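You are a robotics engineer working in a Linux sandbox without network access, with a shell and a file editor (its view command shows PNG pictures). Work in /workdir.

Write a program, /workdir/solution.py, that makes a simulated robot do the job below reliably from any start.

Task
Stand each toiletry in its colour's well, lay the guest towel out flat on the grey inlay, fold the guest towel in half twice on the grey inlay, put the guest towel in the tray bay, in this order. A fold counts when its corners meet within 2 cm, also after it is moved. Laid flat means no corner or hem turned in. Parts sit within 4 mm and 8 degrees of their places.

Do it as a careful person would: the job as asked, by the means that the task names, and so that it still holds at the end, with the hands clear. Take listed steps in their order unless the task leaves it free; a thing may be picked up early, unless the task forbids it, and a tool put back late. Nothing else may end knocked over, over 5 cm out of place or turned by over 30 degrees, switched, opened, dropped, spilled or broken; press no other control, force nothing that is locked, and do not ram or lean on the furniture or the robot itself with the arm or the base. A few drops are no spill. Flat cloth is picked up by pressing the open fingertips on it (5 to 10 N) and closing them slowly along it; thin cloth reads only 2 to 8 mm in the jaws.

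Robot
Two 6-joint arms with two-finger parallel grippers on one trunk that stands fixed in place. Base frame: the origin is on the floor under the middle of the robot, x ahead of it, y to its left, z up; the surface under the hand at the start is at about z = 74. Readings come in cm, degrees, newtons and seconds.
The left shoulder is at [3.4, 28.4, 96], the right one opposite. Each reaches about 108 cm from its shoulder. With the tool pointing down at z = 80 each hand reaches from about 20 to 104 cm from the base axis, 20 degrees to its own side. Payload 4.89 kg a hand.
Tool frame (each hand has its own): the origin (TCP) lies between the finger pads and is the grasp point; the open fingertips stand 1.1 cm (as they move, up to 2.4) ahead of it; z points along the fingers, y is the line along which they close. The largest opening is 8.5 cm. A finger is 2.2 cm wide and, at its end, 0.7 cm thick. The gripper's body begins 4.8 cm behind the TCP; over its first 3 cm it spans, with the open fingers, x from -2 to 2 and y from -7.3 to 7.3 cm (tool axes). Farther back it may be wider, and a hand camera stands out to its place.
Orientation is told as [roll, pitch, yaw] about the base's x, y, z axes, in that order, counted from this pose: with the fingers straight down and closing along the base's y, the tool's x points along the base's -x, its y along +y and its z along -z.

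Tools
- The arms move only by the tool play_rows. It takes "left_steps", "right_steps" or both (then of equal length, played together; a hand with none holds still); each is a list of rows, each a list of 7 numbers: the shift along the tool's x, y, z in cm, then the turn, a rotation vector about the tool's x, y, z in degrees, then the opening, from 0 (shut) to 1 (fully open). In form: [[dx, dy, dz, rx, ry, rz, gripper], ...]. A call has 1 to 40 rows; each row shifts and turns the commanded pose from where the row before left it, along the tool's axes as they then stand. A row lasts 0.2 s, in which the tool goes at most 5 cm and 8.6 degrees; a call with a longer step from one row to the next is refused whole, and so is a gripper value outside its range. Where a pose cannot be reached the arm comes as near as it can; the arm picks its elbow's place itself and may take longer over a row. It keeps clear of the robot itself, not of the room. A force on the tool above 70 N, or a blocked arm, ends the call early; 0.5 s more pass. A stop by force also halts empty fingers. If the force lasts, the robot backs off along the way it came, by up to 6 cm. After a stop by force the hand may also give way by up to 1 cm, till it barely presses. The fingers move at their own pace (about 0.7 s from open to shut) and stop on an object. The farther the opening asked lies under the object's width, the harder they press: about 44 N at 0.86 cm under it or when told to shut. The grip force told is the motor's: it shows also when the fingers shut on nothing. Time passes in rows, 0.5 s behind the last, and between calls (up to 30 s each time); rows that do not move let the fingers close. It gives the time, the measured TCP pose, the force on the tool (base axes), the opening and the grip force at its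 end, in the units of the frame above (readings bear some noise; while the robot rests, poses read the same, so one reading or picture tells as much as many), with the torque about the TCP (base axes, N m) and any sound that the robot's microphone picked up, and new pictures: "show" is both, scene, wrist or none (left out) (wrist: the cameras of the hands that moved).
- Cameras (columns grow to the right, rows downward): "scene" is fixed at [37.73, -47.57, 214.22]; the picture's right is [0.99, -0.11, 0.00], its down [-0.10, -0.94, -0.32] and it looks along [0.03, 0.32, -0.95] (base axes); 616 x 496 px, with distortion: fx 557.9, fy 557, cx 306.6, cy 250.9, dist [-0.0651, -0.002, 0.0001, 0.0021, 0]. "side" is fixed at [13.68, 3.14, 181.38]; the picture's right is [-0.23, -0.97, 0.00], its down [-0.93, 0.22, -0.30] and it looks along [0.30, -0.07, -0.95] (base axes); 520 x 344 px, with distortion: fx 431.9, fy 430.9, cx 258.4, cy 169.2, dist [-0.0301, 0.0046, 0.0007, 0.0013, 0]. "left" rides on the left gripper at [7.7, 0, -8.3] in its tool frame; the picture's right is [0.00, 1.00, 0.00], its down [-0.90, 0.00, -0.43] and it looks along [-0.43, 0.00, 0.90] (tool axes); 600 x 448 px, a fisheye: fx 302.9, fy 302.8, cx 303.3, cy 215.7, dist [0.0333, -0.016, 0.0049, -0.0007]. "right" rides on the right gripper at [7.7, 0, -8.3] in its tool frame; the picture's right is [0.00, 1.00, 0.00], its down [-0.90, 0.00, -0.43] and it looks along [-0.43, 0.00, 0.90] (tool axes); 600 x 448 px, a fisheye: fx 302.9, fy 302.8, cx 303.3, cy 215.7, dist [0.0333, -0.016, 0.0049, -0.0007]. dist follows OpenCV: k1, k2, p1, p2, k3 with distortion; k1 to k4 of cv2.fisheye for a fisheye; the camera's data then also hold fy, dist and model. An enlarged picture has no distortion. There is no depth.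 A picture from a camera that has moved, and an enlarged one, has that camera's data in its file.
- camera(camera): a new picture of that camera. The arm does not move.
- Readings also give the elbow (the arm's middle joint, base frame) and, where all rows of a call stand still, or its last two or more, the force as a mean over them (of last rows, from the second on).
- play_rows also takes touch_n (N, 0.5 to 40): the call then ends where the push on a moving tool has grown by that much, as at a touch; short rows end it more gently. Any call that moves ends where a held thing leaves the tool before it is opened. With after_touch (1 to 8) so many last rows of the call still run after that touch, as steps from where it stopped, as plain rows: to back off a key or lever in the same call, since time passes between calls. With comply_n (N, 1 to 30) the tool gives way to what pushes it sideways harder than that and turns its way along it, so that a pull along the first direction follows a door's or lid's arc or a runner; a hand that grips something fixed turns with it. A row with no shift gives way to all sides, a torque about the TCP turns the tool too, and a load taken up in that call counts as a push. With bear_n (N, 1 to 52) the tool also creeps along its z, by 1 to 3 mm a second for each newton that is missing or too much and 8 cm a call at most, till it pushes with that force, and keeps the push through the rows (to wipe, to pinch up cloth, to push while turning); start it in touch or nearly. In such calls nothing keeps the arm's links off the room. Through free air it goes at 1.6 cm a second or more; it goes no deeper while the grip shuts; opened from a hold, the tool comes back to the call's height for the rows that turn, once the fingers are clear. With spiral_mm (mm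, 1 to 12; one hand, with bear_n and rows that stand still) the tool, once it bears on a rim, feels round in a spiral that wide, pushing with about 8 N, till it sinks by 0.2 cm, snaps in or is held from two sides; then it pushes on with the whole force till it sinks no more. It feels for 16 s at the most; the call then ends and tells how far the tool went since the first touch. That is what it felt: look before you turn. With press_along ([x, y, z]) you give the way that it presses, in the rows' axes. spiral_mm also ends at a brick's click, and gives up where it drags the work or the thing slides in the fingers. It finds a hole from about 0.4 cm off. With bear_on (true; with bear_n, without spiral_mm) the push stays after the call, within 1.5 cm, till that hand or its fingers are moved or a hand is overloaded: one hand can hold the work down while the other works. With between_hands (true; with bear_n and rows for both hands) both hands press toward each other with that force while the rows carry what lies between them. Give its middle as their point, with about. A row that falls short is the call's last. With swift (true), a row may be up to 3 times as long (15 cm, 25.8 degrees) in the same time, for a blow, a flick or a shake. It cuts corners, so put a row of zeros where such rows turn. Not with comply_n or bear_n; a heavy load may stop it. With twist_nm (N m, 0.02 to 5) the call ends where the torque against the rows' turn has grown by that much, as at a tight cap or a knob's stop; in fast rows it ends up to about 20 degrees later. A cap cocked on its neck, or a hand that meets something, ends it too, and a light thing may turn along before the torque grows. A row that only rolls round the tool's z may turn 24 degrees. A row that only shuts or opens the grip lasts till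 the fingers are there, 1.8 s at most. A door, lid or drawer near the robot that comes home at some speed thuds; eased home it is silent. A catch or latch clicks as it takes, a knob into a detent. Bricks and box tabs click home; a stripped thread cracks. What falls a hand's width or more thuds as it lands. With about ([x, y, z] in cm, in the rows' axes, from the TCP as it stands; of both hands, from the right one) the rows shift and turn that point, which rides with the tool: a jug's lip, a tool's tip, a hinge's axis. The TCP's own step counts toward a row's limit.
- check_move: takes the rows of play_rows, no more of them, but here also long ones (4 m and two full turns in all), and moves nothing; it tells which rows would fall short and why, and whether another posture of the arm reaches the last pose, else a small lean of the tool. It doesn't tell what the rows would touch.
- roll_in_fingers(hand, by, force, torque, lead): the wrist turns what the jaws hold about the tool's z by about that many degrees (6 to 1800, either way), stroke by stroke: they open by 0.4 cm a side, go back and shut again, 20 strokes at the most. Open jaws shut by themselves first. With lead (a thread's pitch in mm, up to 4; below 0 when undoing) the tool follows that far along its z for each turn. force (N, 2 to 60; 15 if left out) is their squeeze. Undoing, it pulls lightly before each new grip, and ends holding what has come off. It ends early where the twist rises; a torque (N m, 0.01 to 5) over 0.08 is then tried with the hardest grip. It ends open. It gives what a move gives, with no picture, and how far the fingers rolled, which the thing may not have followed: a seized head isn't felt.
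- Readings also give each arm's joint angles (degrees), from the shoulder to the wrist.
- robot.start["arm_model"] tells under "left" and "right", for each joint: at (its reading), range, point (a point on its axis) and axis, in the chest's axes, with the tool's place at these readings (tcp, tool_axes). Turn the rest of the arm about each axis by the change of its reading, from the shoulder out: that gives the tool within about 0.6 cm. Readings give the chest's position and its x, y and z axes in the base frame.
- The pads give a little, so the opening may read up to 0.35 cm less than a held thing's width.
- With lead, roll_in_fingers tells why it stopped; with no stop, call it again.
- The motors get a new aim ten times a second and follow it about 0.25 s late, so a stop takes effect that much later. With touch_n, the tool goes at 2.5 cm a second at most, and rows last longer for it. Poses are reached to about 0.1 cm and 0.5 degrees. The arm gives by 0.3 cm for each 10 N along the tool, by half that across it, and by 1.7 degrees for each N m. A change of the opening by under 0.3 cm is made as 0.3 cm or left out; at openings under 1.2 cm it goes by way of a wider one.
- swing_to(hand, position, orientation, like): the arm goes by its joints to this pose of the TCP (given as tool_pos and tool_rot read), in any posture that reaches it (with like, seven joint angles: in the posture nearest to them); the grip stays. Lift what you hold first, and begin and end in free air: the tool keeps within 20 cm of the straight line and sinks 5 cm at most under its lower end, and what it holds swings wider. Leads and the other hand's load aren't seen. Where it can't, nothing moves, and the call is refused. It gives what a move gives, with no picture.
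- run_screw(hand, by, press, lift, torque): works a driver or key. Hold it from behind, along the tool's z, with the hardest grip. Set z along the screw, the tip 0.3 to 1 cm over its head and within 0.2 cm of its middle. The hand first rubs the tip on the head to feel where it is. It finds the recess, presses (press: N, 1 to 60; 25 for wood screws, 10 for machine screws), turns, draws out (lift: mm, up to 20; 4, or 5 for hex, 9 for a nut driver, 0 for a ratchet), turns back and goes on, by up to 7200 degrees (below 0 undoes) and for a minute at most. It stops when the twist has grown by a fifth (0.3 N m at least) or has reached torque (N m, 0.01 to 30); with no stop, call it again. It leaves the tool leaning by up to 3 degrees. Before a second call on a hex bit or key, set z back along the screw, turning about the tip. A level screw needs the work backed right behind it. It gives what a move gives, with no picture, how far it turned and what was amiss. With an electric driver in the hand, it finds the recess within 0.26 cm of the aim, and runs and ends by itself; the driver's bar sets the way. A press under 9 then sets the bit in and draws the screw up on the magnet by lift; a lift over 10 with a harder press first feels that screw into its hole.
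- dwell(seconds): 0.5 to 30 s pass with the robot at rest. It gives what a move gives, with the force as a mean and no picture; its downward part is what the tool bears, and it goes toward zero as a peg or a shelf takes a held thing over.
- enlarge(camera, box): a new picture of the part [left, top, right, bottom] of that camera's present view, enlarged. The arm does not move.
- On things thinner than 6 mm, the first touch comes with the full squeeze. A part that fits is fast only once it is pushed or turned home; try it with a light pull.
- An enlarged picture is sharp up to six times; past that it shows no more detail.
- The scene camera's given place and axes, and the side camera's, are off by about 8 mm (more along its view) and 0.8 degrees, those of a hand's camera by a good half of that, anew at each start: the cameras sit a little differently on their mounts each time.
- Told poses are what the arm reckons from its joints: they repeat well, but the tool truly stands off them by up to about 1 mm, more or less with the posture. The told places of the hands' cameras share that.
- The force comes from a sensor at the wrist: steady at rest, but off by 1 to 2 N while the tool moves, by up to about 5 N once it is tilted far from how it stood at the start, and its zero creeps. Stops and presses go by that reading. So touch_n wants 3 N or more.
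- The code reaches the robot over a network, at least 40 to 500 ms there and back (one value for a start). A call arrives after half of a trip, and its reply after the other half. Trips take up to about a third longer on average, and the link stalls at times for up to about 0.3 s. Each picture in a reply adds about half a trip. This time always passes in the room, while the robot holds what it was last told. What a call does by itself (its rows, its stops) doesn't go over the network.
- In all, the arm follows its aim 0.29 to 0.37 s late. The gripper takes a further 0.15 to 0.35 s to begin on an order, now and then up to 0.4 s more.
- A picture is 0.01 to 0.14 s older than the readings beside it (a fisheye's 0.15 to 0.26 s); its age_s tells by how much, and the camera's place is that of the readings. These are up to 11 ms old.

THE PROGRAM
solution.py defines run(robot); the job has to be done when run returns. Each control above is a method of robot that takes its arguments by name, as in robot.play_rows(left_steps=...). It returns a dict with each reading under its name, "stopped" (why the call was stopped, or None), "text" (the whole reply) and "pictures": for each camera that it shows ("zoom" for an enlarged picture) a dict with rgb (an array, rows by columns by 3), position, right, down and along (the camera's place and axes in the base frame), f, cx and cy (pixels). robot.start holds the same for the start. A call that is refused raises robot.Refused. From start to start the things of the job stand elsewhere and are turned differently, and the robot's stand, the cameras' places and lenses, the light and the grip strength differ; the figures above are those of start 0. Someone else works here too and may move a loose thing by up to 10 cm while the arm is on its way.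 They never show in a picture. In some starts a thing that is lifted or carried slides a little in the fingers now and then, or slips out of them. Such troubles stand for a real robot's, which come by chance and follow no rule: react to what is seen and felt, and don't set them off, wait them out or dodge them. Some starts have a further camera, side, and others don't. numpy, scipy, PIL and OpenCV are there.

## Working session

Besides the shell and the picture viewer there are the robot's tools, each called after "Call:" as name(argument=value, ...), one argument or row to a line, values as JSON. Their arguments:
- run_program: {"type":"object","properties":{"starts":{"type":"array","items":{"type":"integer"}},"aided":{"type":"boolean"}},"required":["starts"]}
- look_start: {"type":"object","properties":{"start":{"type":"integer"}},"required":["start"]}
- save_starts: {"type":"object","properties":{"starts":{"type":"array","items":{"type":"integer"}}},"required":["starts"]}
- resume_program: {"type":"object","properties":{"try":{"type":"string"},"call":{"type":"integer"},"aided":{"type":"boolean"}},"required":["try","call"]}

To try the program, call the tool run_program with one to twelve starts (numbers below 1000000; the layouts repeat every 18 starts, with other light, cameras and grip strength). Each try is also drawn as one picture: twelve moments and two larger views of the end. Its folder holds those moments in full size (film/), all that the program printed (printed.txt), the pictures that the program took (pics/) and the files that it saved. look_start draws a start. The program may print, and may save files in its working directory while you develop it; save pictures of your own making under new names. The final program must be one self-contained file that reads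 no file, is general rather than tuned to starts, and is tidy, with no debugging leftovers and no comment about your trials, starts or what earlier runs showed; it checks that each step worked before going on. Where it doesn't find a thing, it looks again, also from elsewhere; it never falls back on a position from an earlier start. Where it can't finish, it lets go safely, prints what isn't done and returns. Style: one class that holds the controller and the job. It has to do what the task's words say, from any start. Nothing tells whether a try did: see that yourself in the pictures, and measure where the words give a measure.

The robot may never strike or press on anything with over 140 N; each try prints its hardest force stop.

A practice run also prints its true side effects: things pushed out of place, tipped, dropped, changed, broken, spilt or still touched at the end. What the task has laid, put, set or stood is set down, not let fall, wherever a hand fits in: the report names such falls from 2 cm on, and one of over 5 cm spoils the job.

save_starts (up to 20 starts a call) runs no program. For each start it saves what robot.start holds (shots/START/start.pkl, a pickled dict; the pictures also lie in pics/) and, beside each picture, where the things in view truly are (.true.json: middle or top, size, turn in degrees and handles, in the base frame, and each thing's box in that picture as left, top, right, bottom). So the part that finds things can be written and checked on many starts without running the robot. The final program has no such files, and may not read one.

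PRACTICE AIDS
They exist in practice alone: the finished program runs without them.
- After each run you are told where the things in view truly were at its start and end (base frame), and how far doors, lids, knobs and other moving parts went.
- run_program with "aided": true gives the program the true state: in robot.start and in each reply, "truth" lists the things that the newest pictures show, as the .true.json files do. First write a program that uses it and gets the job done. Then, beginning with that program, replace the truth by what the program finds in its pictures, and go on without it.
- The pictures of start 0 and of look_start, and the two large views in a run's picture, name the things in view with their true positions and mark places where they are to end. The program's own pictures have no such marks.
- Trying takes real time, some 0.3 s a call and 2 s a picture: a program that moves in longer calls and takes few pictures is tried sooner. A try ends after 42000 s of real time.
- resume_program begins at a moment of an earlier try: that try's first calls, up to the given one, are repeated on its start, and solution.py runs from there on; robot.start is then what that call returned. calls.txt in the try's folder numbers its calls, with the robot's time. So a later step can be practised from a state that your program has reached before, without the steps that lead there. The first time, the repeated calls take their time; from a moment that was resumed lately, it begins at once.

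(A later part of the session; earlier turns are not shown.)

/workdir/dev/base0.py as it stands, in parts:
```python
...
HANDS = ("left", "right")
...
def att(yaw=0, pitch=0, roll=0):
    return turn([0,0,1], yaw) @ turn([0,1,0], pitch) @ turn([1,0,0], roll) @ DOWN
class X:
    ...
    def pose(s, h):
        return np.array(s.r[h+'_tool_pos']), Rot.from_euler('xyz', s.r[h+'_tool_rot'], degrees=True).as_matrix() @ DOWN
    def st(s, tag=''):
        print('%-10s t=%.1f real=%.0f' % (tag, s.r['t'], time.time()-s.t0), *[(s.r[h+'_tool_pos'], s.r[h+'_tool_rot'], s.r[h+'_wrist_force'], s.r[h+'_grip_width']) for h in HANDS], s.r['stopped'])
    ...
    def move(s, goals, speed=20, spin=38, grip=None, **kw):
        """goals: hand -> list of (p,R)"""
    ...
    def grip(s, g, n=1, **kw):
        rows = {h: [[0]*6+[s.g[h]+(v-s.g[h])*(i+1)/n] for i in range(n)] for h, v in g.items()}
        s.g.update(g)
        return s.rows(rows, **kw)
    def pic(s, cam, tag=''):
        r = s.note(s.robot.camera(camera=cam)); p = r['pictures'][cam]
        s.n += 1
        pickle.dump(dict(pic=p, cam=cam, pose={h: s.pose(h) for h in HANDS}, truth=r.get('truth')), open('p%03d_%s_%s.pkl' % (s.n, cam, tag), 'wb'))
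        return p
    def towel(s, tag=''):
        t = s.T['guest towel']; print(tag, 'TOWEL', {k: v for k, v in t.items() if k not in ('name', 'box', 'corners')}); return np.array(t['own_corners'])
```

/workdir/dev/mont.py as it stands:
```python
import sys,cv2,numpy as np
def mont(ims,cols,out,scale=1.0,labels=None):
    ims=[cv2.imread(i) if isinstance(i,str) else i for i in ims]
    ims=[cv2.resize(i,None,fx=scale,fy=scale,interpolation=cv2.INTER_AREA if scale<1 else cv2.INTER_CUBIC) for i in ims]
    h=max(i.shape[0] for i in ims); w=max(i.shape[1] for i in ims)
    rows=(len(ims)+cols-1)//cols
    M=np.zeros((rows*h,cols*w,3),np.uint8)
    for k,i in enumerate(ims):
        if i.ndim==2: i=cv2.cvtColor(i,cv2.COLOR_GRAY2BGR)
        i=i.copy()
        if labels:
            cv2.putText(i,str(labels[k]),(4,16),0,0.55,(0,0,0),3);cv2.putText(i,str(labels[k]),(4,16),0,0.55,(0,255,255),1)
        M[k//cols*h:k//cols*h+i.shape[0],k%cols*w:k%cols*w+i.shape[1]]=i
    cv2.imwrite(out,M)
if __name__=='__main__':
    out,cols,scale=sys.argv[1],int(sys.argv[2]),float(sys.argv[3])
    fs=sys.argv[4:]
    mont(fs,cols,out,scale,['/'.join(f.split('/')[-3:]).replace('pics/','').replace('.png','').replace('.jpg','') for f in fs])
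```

View /workdir/view/a.jpg

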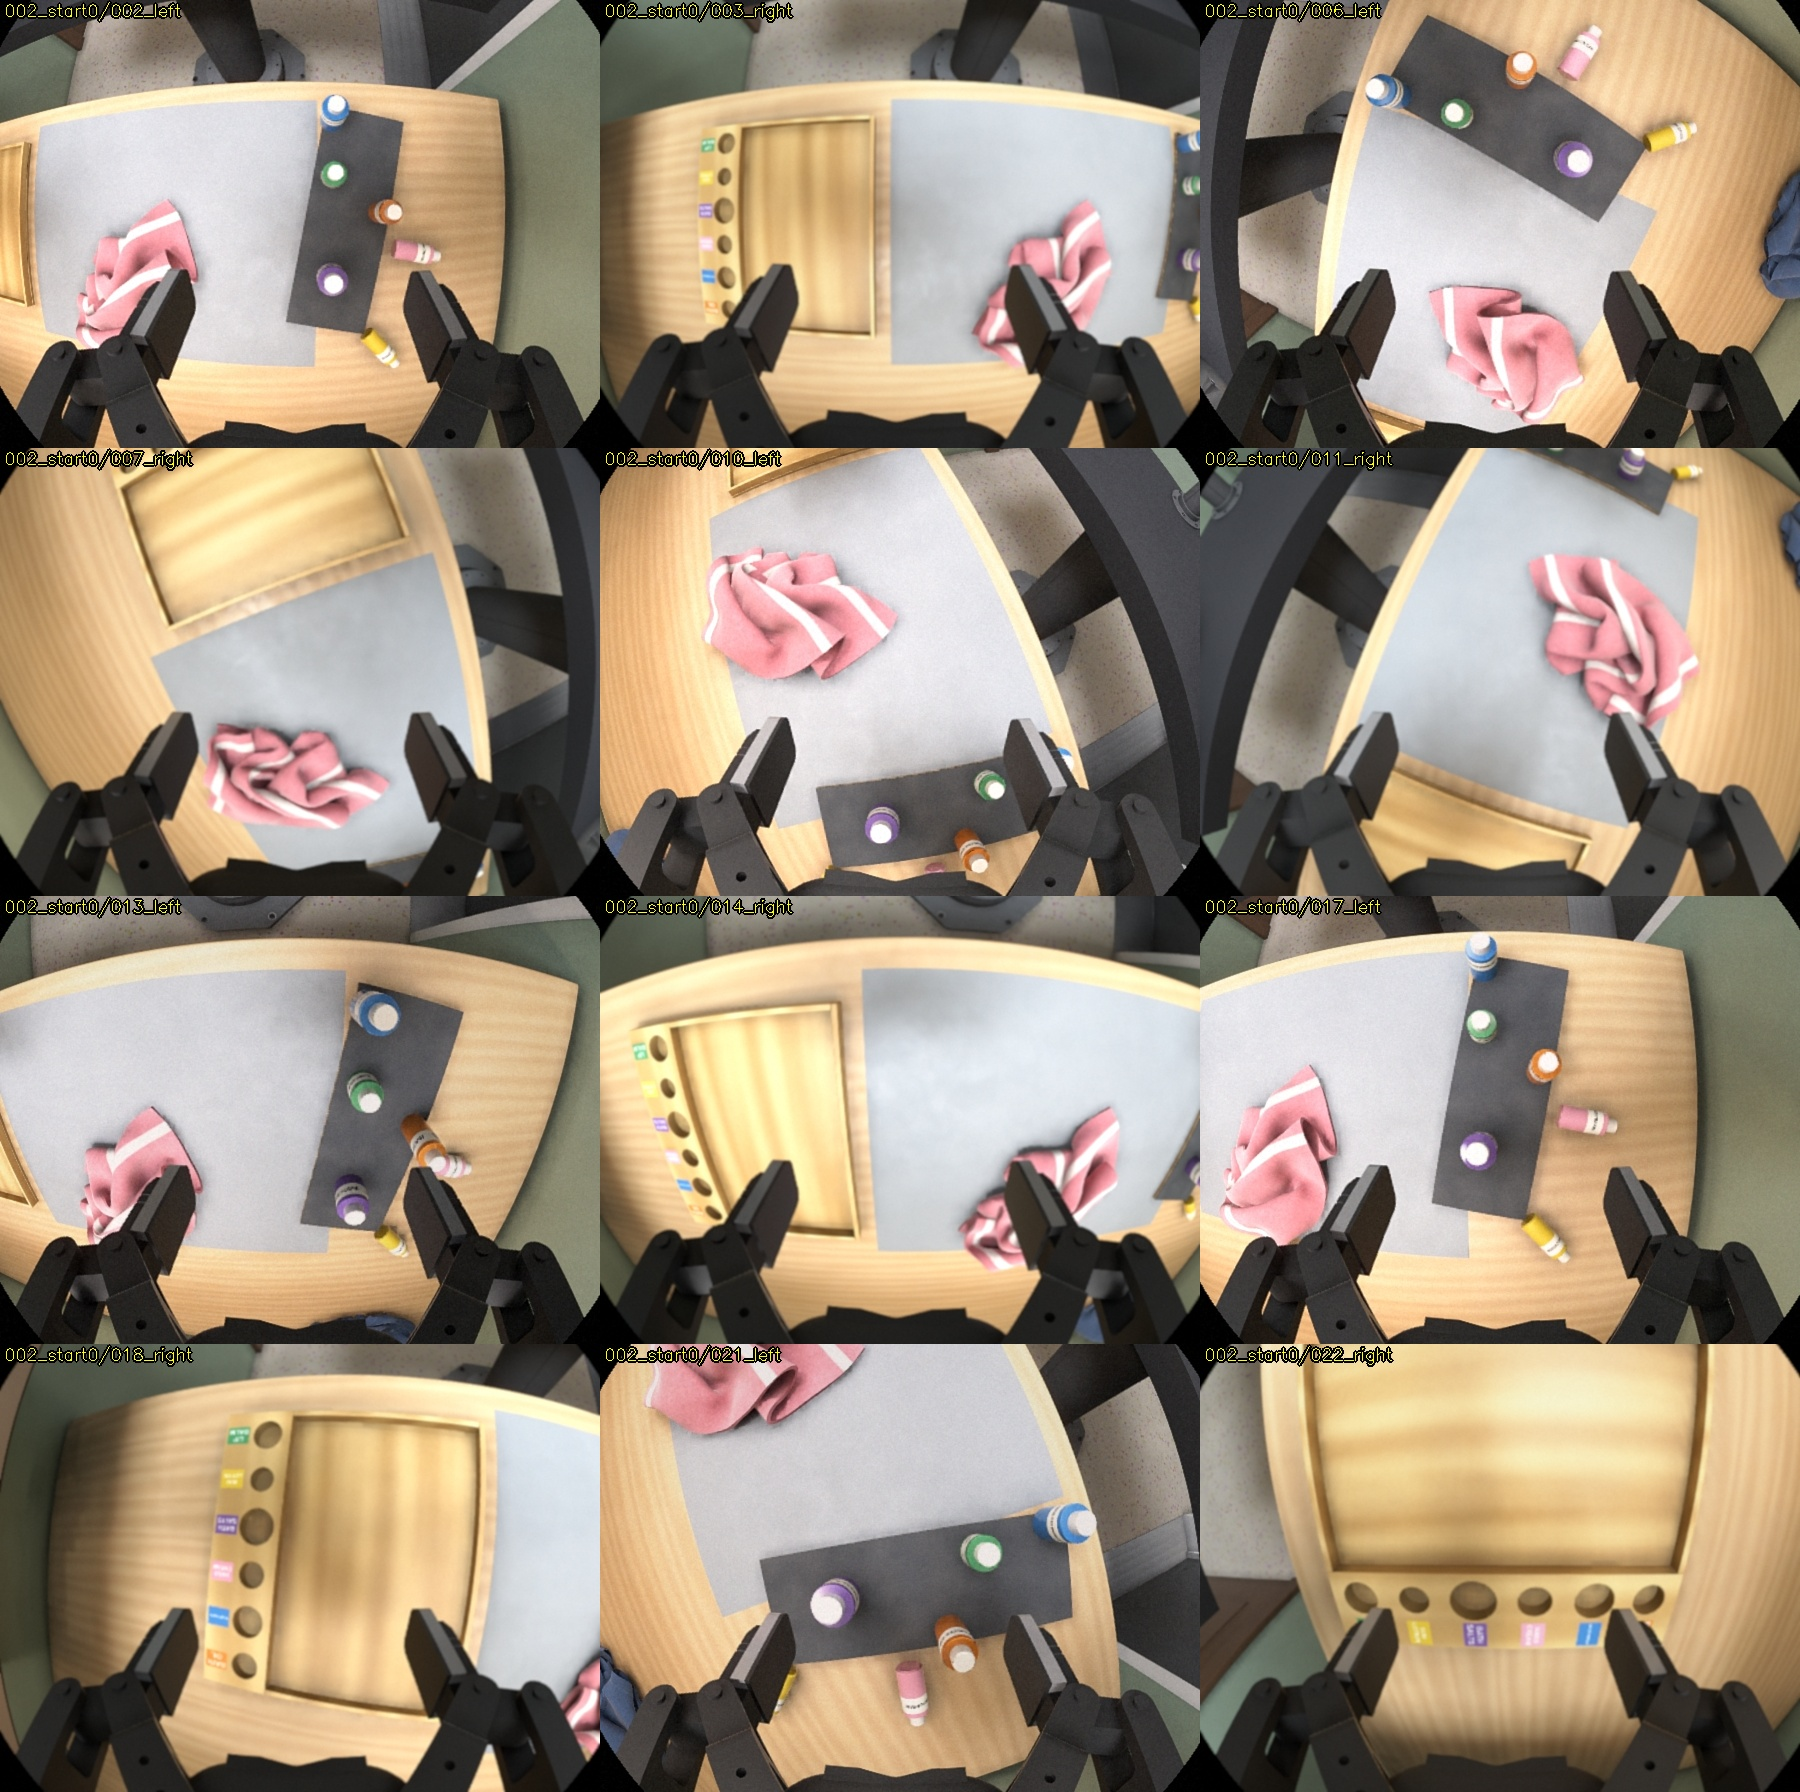

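```bash
cd /workdir/dev; cat >> base0.py <<'E'
    def pinch(s, goals, w=4.5, f=7, n=8, z0=77.0):
        """goals: hand -> (xy, R)"""
        s.move({h: [([*p[:2], 84], R), ([*p[:2], z0], R)] for h, (p, R) in goals.items()}, grip={h: w/8.5 for h in goals}); s.st('above')
        rows = {h: [[0]*6+[w/8.5]]*6 + [[0]*6+[w/8.5*(1-(i+1)/n)] for i in range(n)] + [[0]*7]*2 for h in goals}
        s.g.update({h: 0 for h in goals})
        r = s.rows(rows, bear_n=f); s.st('pinched'); print([l for l in r['text'].split('\n') if not l.startswith(('left_','right_','chest','t:')) and 'joints allow' not in l])
        return r
E
cat > e2.py <<'E'
def run(robot):
    x = X(robot); x.st()
    C = x.towel()
    c = C[3]; mid = np.array(x.T['guest towel']['centre']); d = (mid-c)[:2]; d /= np.linalg.norm(d)
    p = c[:2] + 2.2*d
    yaw = np.degrees(np.arctan2(d[1], d[0]))
    x.move({'left': ([*p, 90], att(yaw)), 'right': ([50,-22,88], att(90,-45))}); x.pic('left')
    x.pinch({'left': (p, att(yaw))}); x.pic('left'); x.pic('right'); x.towel()
    x.move({'left': ([*p, 84], None)}, speed=10); x.st(); x.pic('left'); x.pic('right'); x.towel()
    x.move({'left': ([55, 8, 105], None), 'right': ([55,-25,92], att(90,-65))}, speed=15); x.st();  x.pic('right'); x.towel()
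    x.move({'left': ([55, 8, 125], None), 'right': ([55,-25,100], att(90,-65))}, speed=15); x.st();  x.pic('right'); x.towel()
    x.move({'left': ([55, 8, 135], att(0,-30))}, speed=15); x.st();  x.pic('right'); x.pic('left'); x.towel()
    x.pic('scene'); x.pic('side'); x.towel()
    x.st()
E
cat base0.py e2.py > ../solution.py
cat > show.sh <<'E'
#!/bin/bash
# usage: show.sh [cols] [scale]
cd /workdir; d=$(ls -d runs/*/ | tail -1); echo $d; cut -c1-330 $d/printed.txt | tail -${3:-60}
python3 dev/mont.py view/a.jpg ${1:-3} ${2:-1} $(ls ${d}pics/*.png | grep -v /000_)
E
chmod +x show.sh
```

```text
(no output)
```

Call:
run_program(
  starts=[7],
  aided=true,
)

```text
start 7: the program ran to its end; ended at 19 s after 18 calls; force stops 0; side effects: bt towel is still touched; picture: runs/003_start7/film.png
truly, at the start (base frame, cm): bath oil flask middle [58.3, 28.8, 78.7], turned 75.0 degrees; mouthwash flask middle [70.1, 34.3, 78.4], turned 103.0 degrees; hand cream flask middle [37.8, 25.7, 75.3], turned 96.0 degrees; bath salts jar middle [70.5, 25.0, 77.7], turned -80.0 degrees; sun lotion flask middle [61.1, 23.5, 78.5], turned -70.0 degrees; lip balm pot middle [45.0, 35.0, 75.5], turned -174.0 degrees; guest towel middle [61.9, 4.5, 76.3], its own corners [[57.8, 4.7, 74.3], [69.3, -4.7, 74.3], [73.8, 8.1, 74.3], [46.2, 7.2, 74.3]], 26% lying open; grey inlay top [56.0, -1.0, 74.0], turned -90.0 degrees; tray bay top [55.0, -38.1, 74.6], turned -90.0 degrees; work board middle [56.1, 28.0, 74.4], turned -84.0 degrees; bath tray middle [55.0, -41.5, 75.1], turned -90.0 degrees; blue shorts middle [104.7, 33.4, 78.1], its own corners (two of the hem, then the upper outer ends) [[98.9, 35.4, 74.2], [100.0, 24.0, 74.1], [110.4, 23.4,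 74.2], [112.5, 36.2, 75.8]], the middle of its top edge [106.1, 27.3, 74.1], 15% lying open
truly, at the end (base frame, cm): bath oil flask middle [58.3, 28.8, 78.7], turned 75.0 degrees; mouthwash flask middle [70.1, 34.3, 78.4], turned 103.0 degrees; hand cream flask middle [37.8, 25.7, 75.3], turned 96.0 degrees; bath salts jar middle [70.5, 25.0, 77.7], turned -80.0 degrees; sun lotion flask middle [61.1, 23.5, 78.5], turned -70.0 degrees; lip balm pot middle [45.0, 35.0, 75.5], turned -174.0 degrees; guest towel middle [58.0, 8.4, 109.4], its own corners [[58.2, 7.0, 110.6], [63.1, 10.2, 83.9], [56.0, 3.7, 92.7], [54.5, 7.1, 131.5]], 12% lying open; grey inlay top [56.0, -1.0, 74.0], turned -90.0 degrees; tray bay top [55.0, -38.1, 74.6], turned -90.0 degrees; bath tray middle [55.0, -41.5, 75.1], turned -90.0 degrees; letter box door of flat 7 middle [66.2, -64.6, 100.7], turned to 0.0 degrees (shut 0.0, open 88.0); letter flap of flat 7 middle [66.2, -64.6, 104.0], turned to -0.0 degrees (shut 0.0, open 80.0); work board middle [96.5, 7.5, 136.4], turned -90.0 degrees; letter box door of flat 8 middle [39.2, -64.6, 100.7], turned to 0.0 degrees (shut 0.0, open 88.0); letter flap of flat 8 middle [39.2, -64.6, 104.0], turned to -0.0 degrees (shut 0.0, open 80.0); letter box door of flat 5 middle [66.2, -64.6, 113.2], turned to 0.0 degrees (shut 0.0, open 88.0)
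truly, parts that move: letter box door of flat 7 turns from 0 (shut) to 88 (open) degrees: 0 at the start, 0 to 0 on the way, 0 at the end; letter flap of flat 7 turns from 0 (shut) to 80 (open) degrees: -0 at the start, -0 to -0 on the way, -0 at the end; letter box door of flat 8 turns from 0 (shut) to 88 (open) degrees: 0 at the start, 0 to 0 on the way, 0 at the end; letter flap of flat 8 turns from 0 (shut) to 80 (open) degrees: -0 at the start, -0 to -0 on the way, -0 at the end; letter box door of flat 5 turns from 0 (shut) to 88 (open) degrees: 0 at the start, 0 to 0 on the way, 0 at the end
           t=0.0 real=0 ([68.22, 24.51, 99.54], [0.0, 0.0, 0.0], [0.0, 0.0, 0.0], 8.51) ([58.18, -20.17, 107.96], [0.0, 0.0, 0.0], [0.0, 0.0, 0.0], 8.51) None
 TOWEL {'centre': [61.9, 4.5, 76.3], 'top_z': 81.0, 'own_corners': [[57.8, 4.7, 74.3], [69.3, -4.7, 74.3], [73.8, 8.1, 74.3], [46.2, 7.2, 74.3]], 'lies_open': 0.26}
above      t=5.0 real=5 ([48.26, 6.86, 76.95], [-0.1, 0.2, -10.1], [0.2, 0.0, 0.4], 4.52) ([49.95, -21.98, 87.99], [0.1, -45.2, 89.8], [1.0, 1.2, 0.4], 8.51) None
pinched    t=10.1 real=26 ([48.32, 6.85, 76.88], [0.0, 0.1, -10.0], [0.4, 2.0, 8.0], 0.36) ([49.94, -21.98, 88.0], [0.1, -45.2, 89.8], [1.0, 1.3, 0.5], 8.51) None
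[]
 TOWEL {'centre': [61.9, 4.6, 76.3], 'top_z': 81.1, 'own_corners': [[57.8, 4.7, 74.3], [69.3, -4.7, 74.3], [73.8, 8.1, 74.3], [46.2, 6.3, 74.2]], 'lies_open': 0.25}
           t=11.8 real=36 ([48.3, 6.88, 83.7], [-0.1, 0.2, -10.0], [0.3, 0.5, -0.3], 0.36) ([49.95, -21.98, 87.99], [0.1, -45.2, 89.8], [1.2, 1.1, 0.4], 8.51) None
 TOWEL {'centre': [61.7, 4.8, 76.8], 'top_z': 82.6, 'own_corners': [[57.7, 4.6, 74.4], [69.3, -4.7, 74.3], [73.9, 8.1, 74.3], [46.1, 6.6, 80.9]], 'lies_open': 0.26}
           t=14.3 real=50 ([55.01, 7.93, 105.13], [-0.1, 0.2, -10.0], [0.6, -0.1, 0.4], 0.36) ([55.05, -25.03, 92.05], [-0.7, -65.0, 90.4], [0.4, 1.8, 0.5], 8.51) None
 TOWEL {'centre': [62.1, 5.5, 82.6], 'top_z': 104.0, 'own_corners': [[57.9, 13.2, 80.5], [69.2, -4.7, 74.3], [74.1, 9.2, 74.4], [52.8, 7.7, 102.3]], 'lies_open': 0.2}
           t=16.5 real=60 ([55.04, 7.91, 124.99], [-0.1, 0.2, -10.0], [-0.9, 0.3, -0.1], 0.36) ([54.96, -25.01, 100.03], [0.5, -64.9, 89.7], [0.6, 2.3, 1.2], 8.51) None
 TOWEL {'centre': [57.6, 7.4, 98.1], 'top_z': 123.9, 'own_corners': [[55.4, 4.8, 99.4], [66.7, 9.7, 74.3], [52.6, -0.2, 82.5], [52.8, 7.6, 122.2]], 'lies_open': 0.11}
           t=18.3 real=68 ([54.92, 7.93, 134.95], [0.2, -30.1, -0.1], [-0.3, 0.2, -1.8], 0.36) ([54.97, -25.01, 100.01], [0.6, -65.0, 89.7], [1.2, 1.9, 0.8], 8.51) None
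 TOWEL {'centre': [58.6, 8.5, 109.4], 'top_z': 134.9, 'own_corners': [[58.5, 7.5, 110.7], [64.9, 9.0, 84.0], [55.6, 5.3, 92.7], [54.5, 7.1, 131.5]], 'lies_open': 0.13}
 TOWEL {'centre': [58.1, 8.4, 109.4], 'top_z': 134.9, 'own_corners': [[58.3, 7.0, 110.7], [63.4, 9.7, 83.9], [55.7, 4.0, 92.7], [54.5, 7.1, 131.5]], 'lies_open': 0.12}
           t=18.3 real=72 ([54.92, 7.93, 134.95], [0.2, -30.1, -0.1], [-0.3, 0.2, -1.8], 0.36) ([54.97, -25.01, 100.01], [0.6, -65.0, 89.7], [1.2, 1.9, 0.8], 8.51) None
```

```bash
cd /workdir; dev/show.sh 4 0.8
```

```text
runs/003_start7/
           t=0.0 real=0 ([68.22, 24.51, 99.54], [0.0, 0.0, 0.0], [0.0, 0.0, 0.0], 8.51) ([58.18, -20.17, 107.96], [0.0, 0.0, 0.0], [0.0, 0.0, 0.0], 8.51) None
 TOWEL {'centre': [61.9, 4.5, 76.3], 'top_z': 81.0, 'own_corners': [[57.8, 4.7, 74.3], [69.3, -4.7, 74.3], [73.8, 8.1, 74.3], [46.2, 7.2, 74.3]], 'lies_open': 0.26}
above      t=5.0 real=5 ([48.26, 6.86, 76.95], [-0.1, 0.2, -10.1], [0.2, 0.0, 0.4], 4.52) ([49.95, -21.98, 87.99], [0.1, -45.2, 89.8], [1.0, 1.2, 0.4], 8.51) None
pinched    t=10.1 real=26 ([48.32, 6.85, 76.88], [0.0, 0.1, -10.0], [0.4, 2.0, 8.0], 0.36) ([49.94, -21.98, 88.0], [0.1, -45.2, 89.8], [1.0, 1.3, 0.5], 8.51) None
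[]
 TOWEL {'centre': [61.9, 4.6, 76.3], 'top_z': 81.1, 'own_corners': [[57.8, 4.7, 74.3], [69.3, -4.7, 74.3], [73.8, 8.1, 74.3], [46.2, 6.3, 74.2]], 'lies_open': 0.25}
           t=11.8 real=36 ([48.3, 6.88, 83.7], [-0.1, 0.2, -10.0], [0.3, 0.5, -0.3], 0.36) ([49.95, -21.98, 87.99], [0.1, -45.2, 89.8], [1.2, 1.1, 0.4], 8.51) None
 TOWEL {'centre': [61.7, 4.8, 76.8], 'top_z': 82.6, 'own_corners': [[57.7, 4.6, 74.4], [69.3, -4.7, 74.3], [73.9, 8.1, 74.3], [46.1, 6.6, 80.9]], 'lies_open': 0.26}
           t=14.3 real=50 ([55.01, 7.93, 105.13], [-0.1, 0.2, -10.0], [0.6, -0.1, 0.4], 0.36) ([55.05, -25.03, 92.05], [-0.7, -65.0, 90.4], [0.4, 1.8, 0.5], 8.51) None
 TOWEL {'centre': [62.1, 5.5, 82.6], 'top_z': 104.0, 'own_corners': [[57.9, 13.2, 80.5], [69.2, -4.7, 74.3], [74.1, 9.2, 74.4], [52.8, 7.7, 102.3]], 'lies_open': 0.2}
           t=16.5 real=60 ([55.04, 7.91, 124.99], [-0.1, 0.2, -10.0], [-0.9, 0.3, -0.1], 0.36) ([54.96, -25.01, 100.03], [0.5, -64.9, 89.7], [0.6, 2.3, 1.2], 8.51) None
 TOWEL {'centre': [57.6, 7.4, 98.1], 'top_z': 123.9, 'own_corners': [[55.4, 4.8, 99.4], [66.7, 9.7, 74.3], [52.6, -0.2, 82.5], [52.8, 7.6, 122.2]], 'lies_open': 0.11}
           t=18.3 real=68 ([54.92, 7.93, 134.95], [0.2, -30.1, -0.1], [-0.3, 0.2, -1.8], 0.36) ([54.97, -25.01, 100.01], [0.6, -65.0, 89.7], [1.2, 1.9, 0.8], 8.51) None
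 TOWEL {'centre': [58.6, 8.5, 109.4], 'top_z': 134.9, 'own_corners': [[58.5, 7.5, 110.7], [64.9, 9.0, 84.0], [55.6, 5.3, 92.7], [54.5, 7.1, 131.5]], 'lies_open': 0.13}
 TOWEL {'centre': [58.1, 8.4, 109.4], 'top_z': 134.9, 'own_corners': [[58.3, 7.0, 110.7], [63.4, 9.7, 83.9], [55.7, 4.0, 92.7], [54.5, 7.1, 131.5]], 'lies_open': 0.12}
           t=18.3 real=72 ([54.92, 7.93, 134.95], [0.2, -30.1, -0.1], [-0.3, 0.2, -1.8], 0.36) ([54.97, -25.01, 100.01], [0.6, -65.0, 89.7], [1.2, 1.9, 0.8], 8.51) None
```

View /workdir/view/a.jpg

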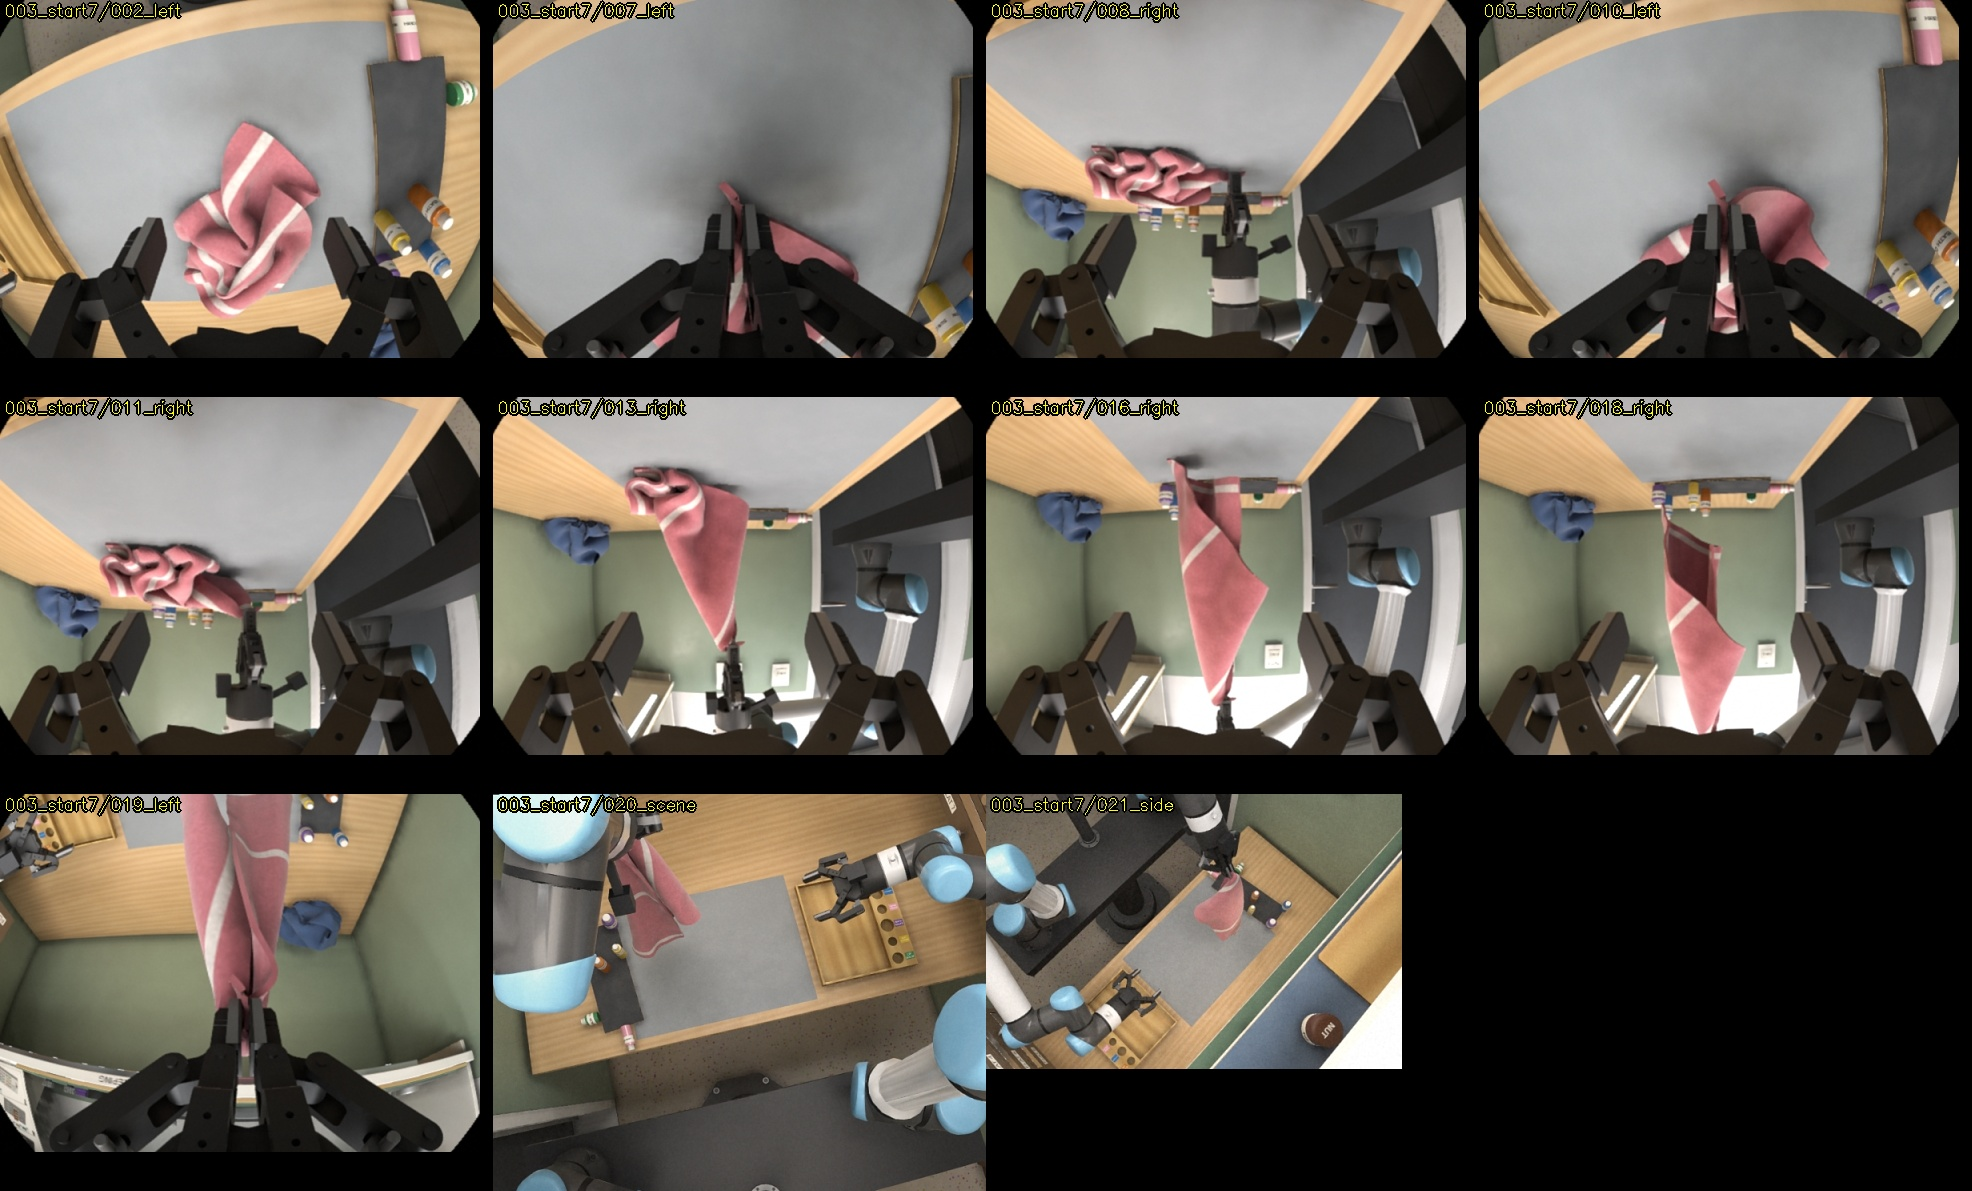

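```bash
cd /workdir/dev; cat > e3.py <<'E'
def run(robot):
    x = X(robot)
    C = x.towel()
    c = C[3]; mid = np.array(x.T['guest towel']['centre']); d = (mid-c)[:2]; d /= np.linalg.norm(d)
    p = c[:2] + 2.2*d
    yaw = np.degrees(np.arctan2(d[1], d[0]))
    x.move({'left': ([*p, 90], att(yaw)), 'right': ([52,-30,95], att(90,-10))})
    x.pinch({'left': (p, att(yaw))}, n=5)
    x.move({'left': [([*p, 84], None), ([52,-3,129], att(-60,-20))]}, speed=20); x.st(); x.pic('right'); x.towel()
    x.move({'left': [([52,20,100], att(-90,0))]}, speed=15); x.st(); x.pic('right'); x.pic('scene'); C = x.towel()
    c = C[1]; mid = np.array(x.T['guest towel']['centre']); d = (mid-c)[:2]; d /= np.linalg.norm(d)
    p = c[:2] + 2.2*d
    yaw = np.degrees(np.arctan2(d[1], d[0]))
    x.move({'right': ([*p, 84], att(yaw))}); x.pic('right')
    x.pinch({'right': (p, att(yaw))}, n=5); x.pic('right')
    x.move({'right': ([*p, 84], None)})
    x.move({'right': ([66,-21,104], att(90)), 'left': ([66,19,104], att(-90))}); x.st(); x.pic('scene'); x.towel()
    for w in (44,46,47,48,49):
        x.move({'right': ([66,-1-w/2,104], att(90)), 'left': ([66,-1+w/2,104], att(-90))}, speed=5); x.st(str(w))
        if abs(x.r['left_wrist_force'][1]-x.r['right_wrist_force'][1]) > 8: break
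    x.pic('scene'); x.towel()
    w -= 2
    x.move({'right': [([66,-1-w/2,99], None), ([44,-1-w/2,79], None)], 'left': [([66,-1+w/2,99], None), ([44,-1+w/2,79], None)]}, speed=15); x.st(); x.pic('scene'); x.pic('side'); x.pic('left'); x.pic('right'); x.towel()
E
cat base0.py e3.py > ../solution.py; sed -i 's/; cut -c1-330 $d\/printed.txt | tail -${3:-60}//' show.sh; cat show.sh
```

```text
#!/bin/bash
# usage: show.sh [cols] [scale]
cd /workdir; d=$(ls -d runs/*/ | tail -1); echo $d
python3 dev/mont.py view/a.jpg ${1:-3} ${2:-1} $(ls ${d}pics/*.png | grep -v /000_)
```

Call:
run_program(
  starts=[7],
  aided=true,
)

```text
start 7: the program ran to its end; ended at 38 s after 27 calls; force stops 0; side effects: bt towel is still touched; picture: runs/004_start7/film.png
truly, at the start (base frame, cm): bath oil flask middle [58.3, 28.8, 78.7], turned 75.0 degrees; mouthwash flask middle [70.1, 34.3, 78.4], turned 103.0 degrees; hand cream flask middle [37.8, 25.7, 75.3], turned 96.0 degrees; bath salts jar middle [70.5, 25.0, 77.7], turned -80.0 degrees; sun lotion flask middle [61.1, 23.5, 78.5], turned -70.0 degrees; lip balm pot middle [45.0, 35.0, 75.5], turned -174.0 degrees; guest towel middle [61.9, 4.5, 76.3], its own corners [[57.8, 4.7, 74.3], [69.3, -4.7, 74.3], [73.8, 8.1, 74.3], [46.2, 7.2, 74.3]], 26% lying open; grey inlay top [56.0, -1.0, 74.0], turned -90.0 degrees; tray bay top [55.0, -38.1, 74.6], turned -90.0 degrees; work board middle [56.1, 28.0, 74.4], turned -84.0 degrees; bath tray middle [55.0, -41.5, 75.1], turned -90.0 degrees; blue shorts middle [104.7, 33.4, 78.1], its own corners (two of the hem, then the upper outer ends) [[98.9, 35.4, 74.2], [100.0, 24.0, 74.1], [110.4, 23.4, 74.2], [112.5, 36.2, 75.8]], the middle of its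 top edge [106.1, 27.3, 74.1], 15% lying open
truly, at the end (base frame, cm): bath oil flask middle [58.3, 28.8, 78.7], turned 75.0 degrees; mouthwash flask middle [70.1, 34.3, 78.4], turned 103.0 degrees; hand cream flask middle [37.8, 25.7, 75.3], turned 96.0 degrees; bath salts jar middle [70.5, 25.0, 77.7], turned -80.0 degrees; sun lotion flask middle [61.1, 23.5, 78.5], turned -70.0 degrees; lip balm pot middle [45.0, 35.0, 75.5], turned -174.0 degrees; guest towel middle [50.3, -2.4, 75.1], its own corners [[61.9, 7.0, 74.4], [46.6, -28.8, 77.1], [64.2, -10.7, 74.3], [44.6, 24.4, 75.7]], 57% lying open; grey inlay top [56.0, -1.0, 74.0], turned -90.0 degrees; tray bay top [55.0, -38.1, 74.6], turned -90.0 degrees; work board middle [56.1, 28.0, 74.4], turned -84.0 degrees; bath tray middle [55.0, -41.5, 75.1], turned -90.0 degrees
truly, parts that move: letter box door of flat 8 turns from 0 (shut) to 88 (open) degrees: 0 at the start, 0 to 0 on the way, 0 at the end; letter box door of flat 7 turns from 0 (shut) to 88 (open) degrees: 0 at the start, 0 to 0 on the way, 0 at the end; letter flap of flat 8 turns from 0 (shut) to 80 (open) degrees: -0 at the start, -0 to -0 on the way, -0 at the end; letter flap of flat 7 turns from 0 (shut) to 80 (open) degrees: -0 at the start, -0 to -0 on the way, -0 at the end; letter box door of flat 6 turns from 0 (shut) to 88 (open) degrees: 0 at the start, 0 to 0 on the way, 0 at the end; letter box door of flat 5 turns from 0 (shut) to 88 (open) degrees: 0 at the start, 0 to 0 on the way, 0 at the end; letter box lock of flat 7 turns from 0 (shut) to 90 (open) degrees: 0 at the start, 0 to 0 on the way, 0 at the end
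p_z': 128.4, 'own_corners': [[51.6, -5.3, 105.0], [57.8, -7.9, 78.4], [47.5, -6.2, 87.1], [51.5, -2.5, 124.8]], 'lies_open': 0.14}
           t=16.2 real=51 ([52.14, 19.87, 99.85], [0.3, -0.4, -90.2], [-0.5, 0.4, -0.1], 0.4) ([51.98, -30.03, 94.99], [0.0, -10.0, 89.9], [1.1, 0.9, -0.1], 8.51) None
 TOWEL {'centre': [54.9, 11.6, 80.0], 'top_z': 99.0, 'own_corners': [[52.6, 17.5, 75.7], [62.3, -5.5, 74.3], [46.7, 7.4, 74.3], [52.0, 21.7, 96.1]], 'lies_open': 0.24}
above      t=20.3 real=68 ([52.12, 19.85, 99.9], [0.3, -0.2, -90.0], [-0.2, 0.4, -0.1], 0.4) ([61.44, -3.47, 77.08], [0.1, -0.3, 113.5], [0.5, 0.3, 1.5], 4.52) None
pinched    t=24.8 real=90 ([52.13, 19.86, 99.89], [0.2, -0.2, -90.0], [-0.1, 0.2, 0.0], 0.4) ([61.61, -3.49, 76.96], [-0.1, -0.4, 113.5], [1.9, 1.8, 6.9], 0.32) None
[]
           t=28.7 real=108 ([66.03, 18.99, 104.0], [0.2, -0.2, -90.0], [0.3, -0.3, 0.2], 0.43) ([65.98, -20.91, 104.08], [0.1, 0.4, 89.9], [-0.1, 0.5, 0.1], 0.29) None
 TOWEL {'centre': [66.5, -2.4, 91.7], 'top_z': 103.1, 'own_corners': [[66.5, 7.2, 80.7], [67.9, -25.6, 99.7], [65.1, -12.5, 74.3], [65.8, 20.9, 100.3]], 'lies_open': 0.26}
44         t=30.2 real=114 ([65.93, 21.0, 104.04], [-0.2, 0.2, -90.0], [0.4, -0.3, -0.5], 0.43) ([66.0, -22.99, 103.98], [0.0, -0.1, 90.1], [-0.4, 1.4, -0.1], 0.29) None
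46         t=31.3 real=119 ([66.08, 21.96, 104.01], [-0.1, 0.3, -90.0], [0.2, -0.7, -0.3], 0.43) ([66.0, -23.98, 104.02], [0.0, -0.1, 90.1], [0.1, 1.3, -0.1], 0.29) None
47         t=32.1 real=122 ([65.95, 22.52, 103.96], [0.3, -0.3, -89.9], [0.3, -0.7, -0.4], 0.43) ([66.0, -24.47, 103.99], [0.1, -0.1, 89.7], [0.5, 0.9, -0.9], 0.29) None
48         t=33.1 real=125 ([65.99, 23.03, 103.97], [-0.2, -0.2, -90.4], [-0.2, -1.1, -0.2], 0.43) ([65.97, -25.03, 103.96], [-0.4, -0.1, 90.3], [0.0, 1.0, 0.0], 0.29) None
49         t=34.0 real=128 ([66.08, 23.49, 103.95], [-0.1, 0.3, -89.8], [0.3, -1.3, -0.1], 0.43) ([66.03, -25.54, 103.98], [0.2, 0.3, 89.9], [0.0, 1.4, -0.7], 0.29) None
 TOWEL {'centre': [65.9, -2.5, 95.8], 'top_z': 103.1, 'own_corners': [[65.8, 6.4, 84.1], [66.5, -30.1, 98.6], [65.7, -10.9, 77.4], [66.0, 25.4, 100.3]], 'lies_open': 0.16}
           t=37.1 real=144 ([43.9, 22.49, 79.06], [0.0, 0.3, -89.8], [-0.2, 0.0, 0.5], 0.43) ([43.98, -24.39, 78.99], [0.2, 0.3, 89.9], [0.0, 0.8, 0.2], 0.29) None
 TOWEL {'centre': [50.3, -2.4, 75.1], 'top_z': 78.2, 'own_corners': [[61.9, 7.0, 74.4], [46.6, -28.8, 77.1], [64.2, -10.7, 74.3], [44.6, 24.4, 75.7]], 'lies_open': 0.57}
```

```bash
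cd /workdir; dev/show.sh 4 0.75
```

```text
runs/004_start7/
```

View /workdir/view/a.jpg

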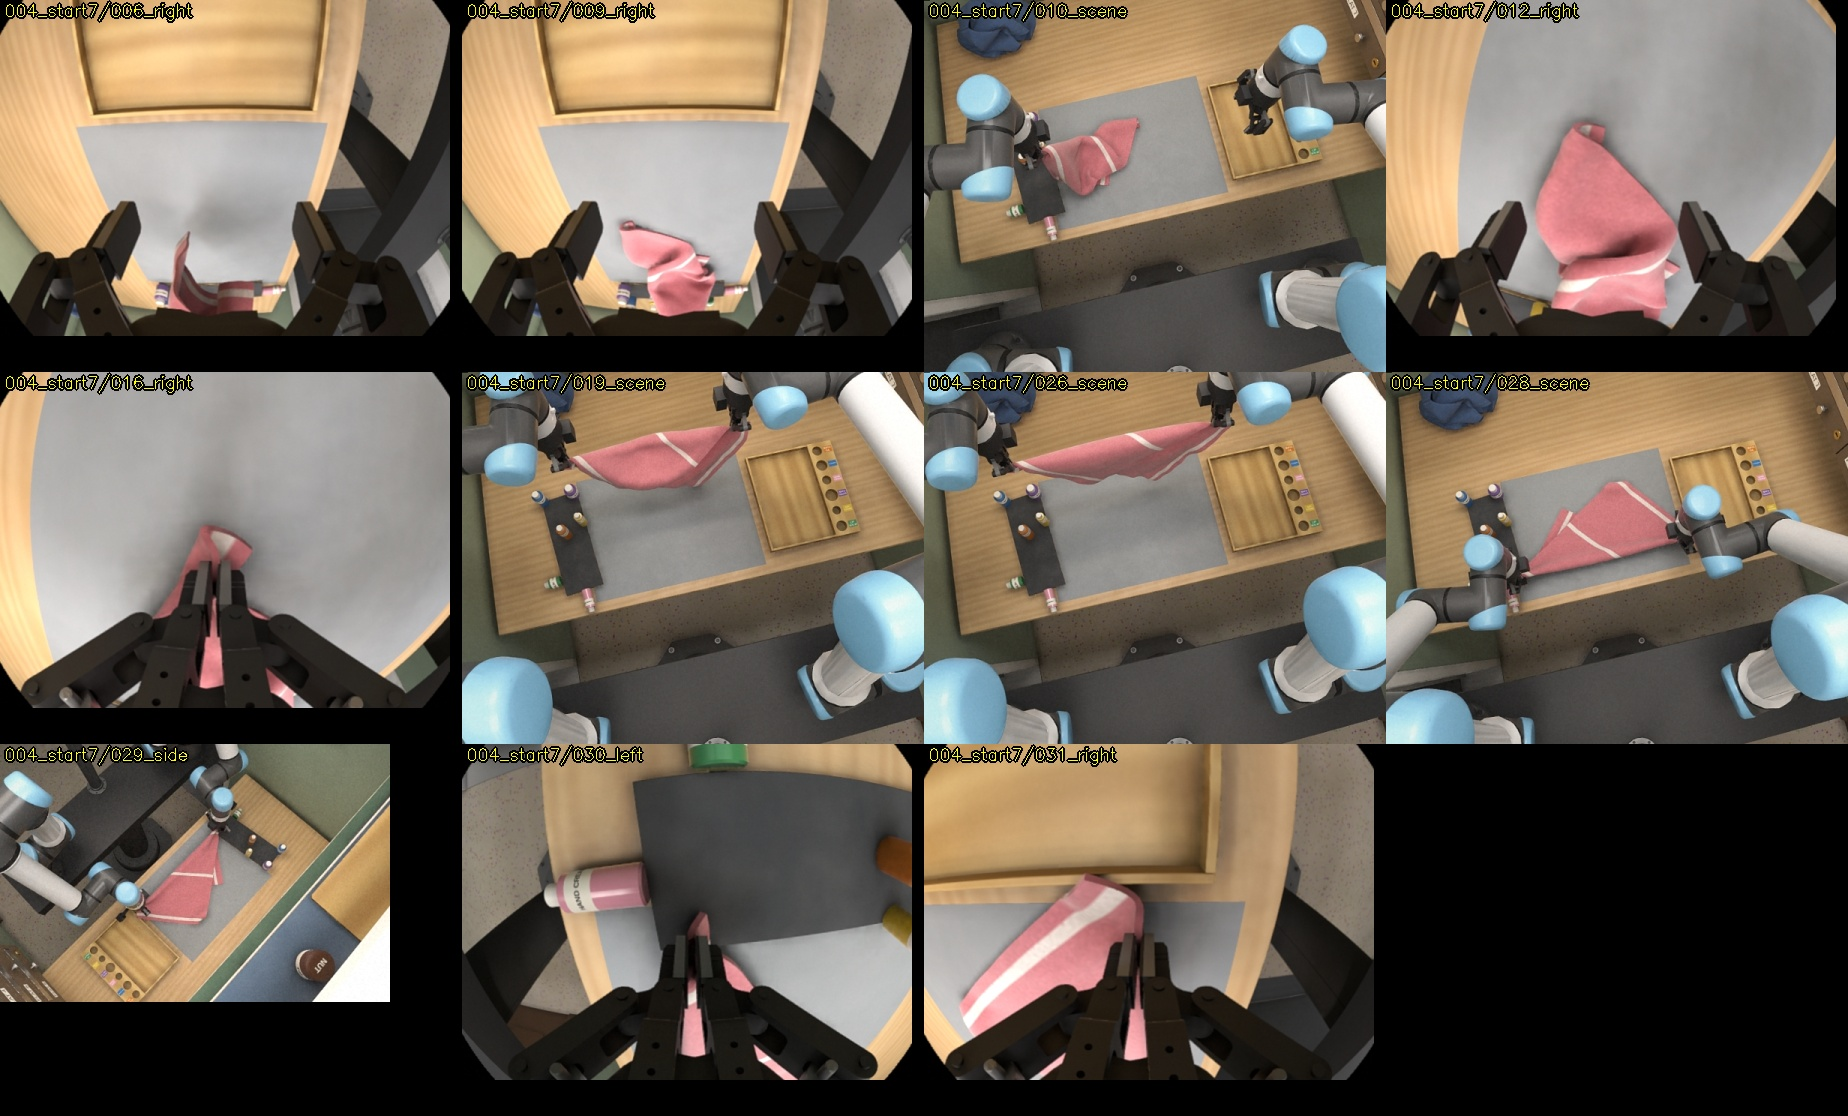

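```bash
cd /workdir/dev; cat > e4.py <<'E'
def run(robot):
    x = X(robot); x.st()
    x.pic('scene'); C = x.towel()
    x.move({'right': ([44,-20,78.5], None)})
    x.grip({'right': 0.5}, 2); 
    x.move({'right': ([46,-20,90], None)}); x.pic('right'); C = x.towel()
    c = C[2]; a = (C[3]-c)[:2]; b = (C[1]-c)[:2]; d = a/np.linalg.norm(a)+b/np.linalg.norm(b); d /= np.linalg.norm(d)
    p = c[:2] + 2.2*d
    yaw = np.degrees(np.arctan2(d[1], d[0])) % 360; print(yaw)
    yaw = min(yaw, 165)
    x.move({'right': ([*p, 86], att(yaw))}); x.pic('right')
    x.pinch({'right': (p, att(yaw))}, n=5); x.pic('right')
    x.move({'right': ([*p, 84], None)})
    x.move({'right': ([70,-19,108], att(60)), 'left': ([70,17,108], att(-60))}); x.st(); x.pic('scene'); x.towel()
    for w in (42,44,45,46,47,48):
        x.move({'right': ([70,-1-w/2,108], None), 'left': ([70,-1+w/2,108], None)}, speed=5); x.st(str(w))
        if abs(x.r['left_wrist_force'][1]-x.r['right_wrist_force'][1]) > 8: break
    x.pic('scene'); x.towel()
    w -= 2.5
    x.move({'right': [([75,-1-w/2,106], None), ([41,-1-w/2,77.5], att(45))], 'left': [([75,-1+w/2,106], None), ([41,-1+w/2,77.5], att(-45))]}, speed=15); x.st(); x.pic('scene'); x.pic('left'); x.pic('right'); x.towel()
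    x.grip({'right': 0.5, 'left': .5}, 3); x.pic('right'); x.pic('left')
    x.move({h: (x.pose(h)[0]+[-2,0,10], None) for h in HANDS}); x.pic('right'); x.pic('left'); x.towel()
E
cat base0.py e4.py > ../solution.py
```

```text
(no output)
```

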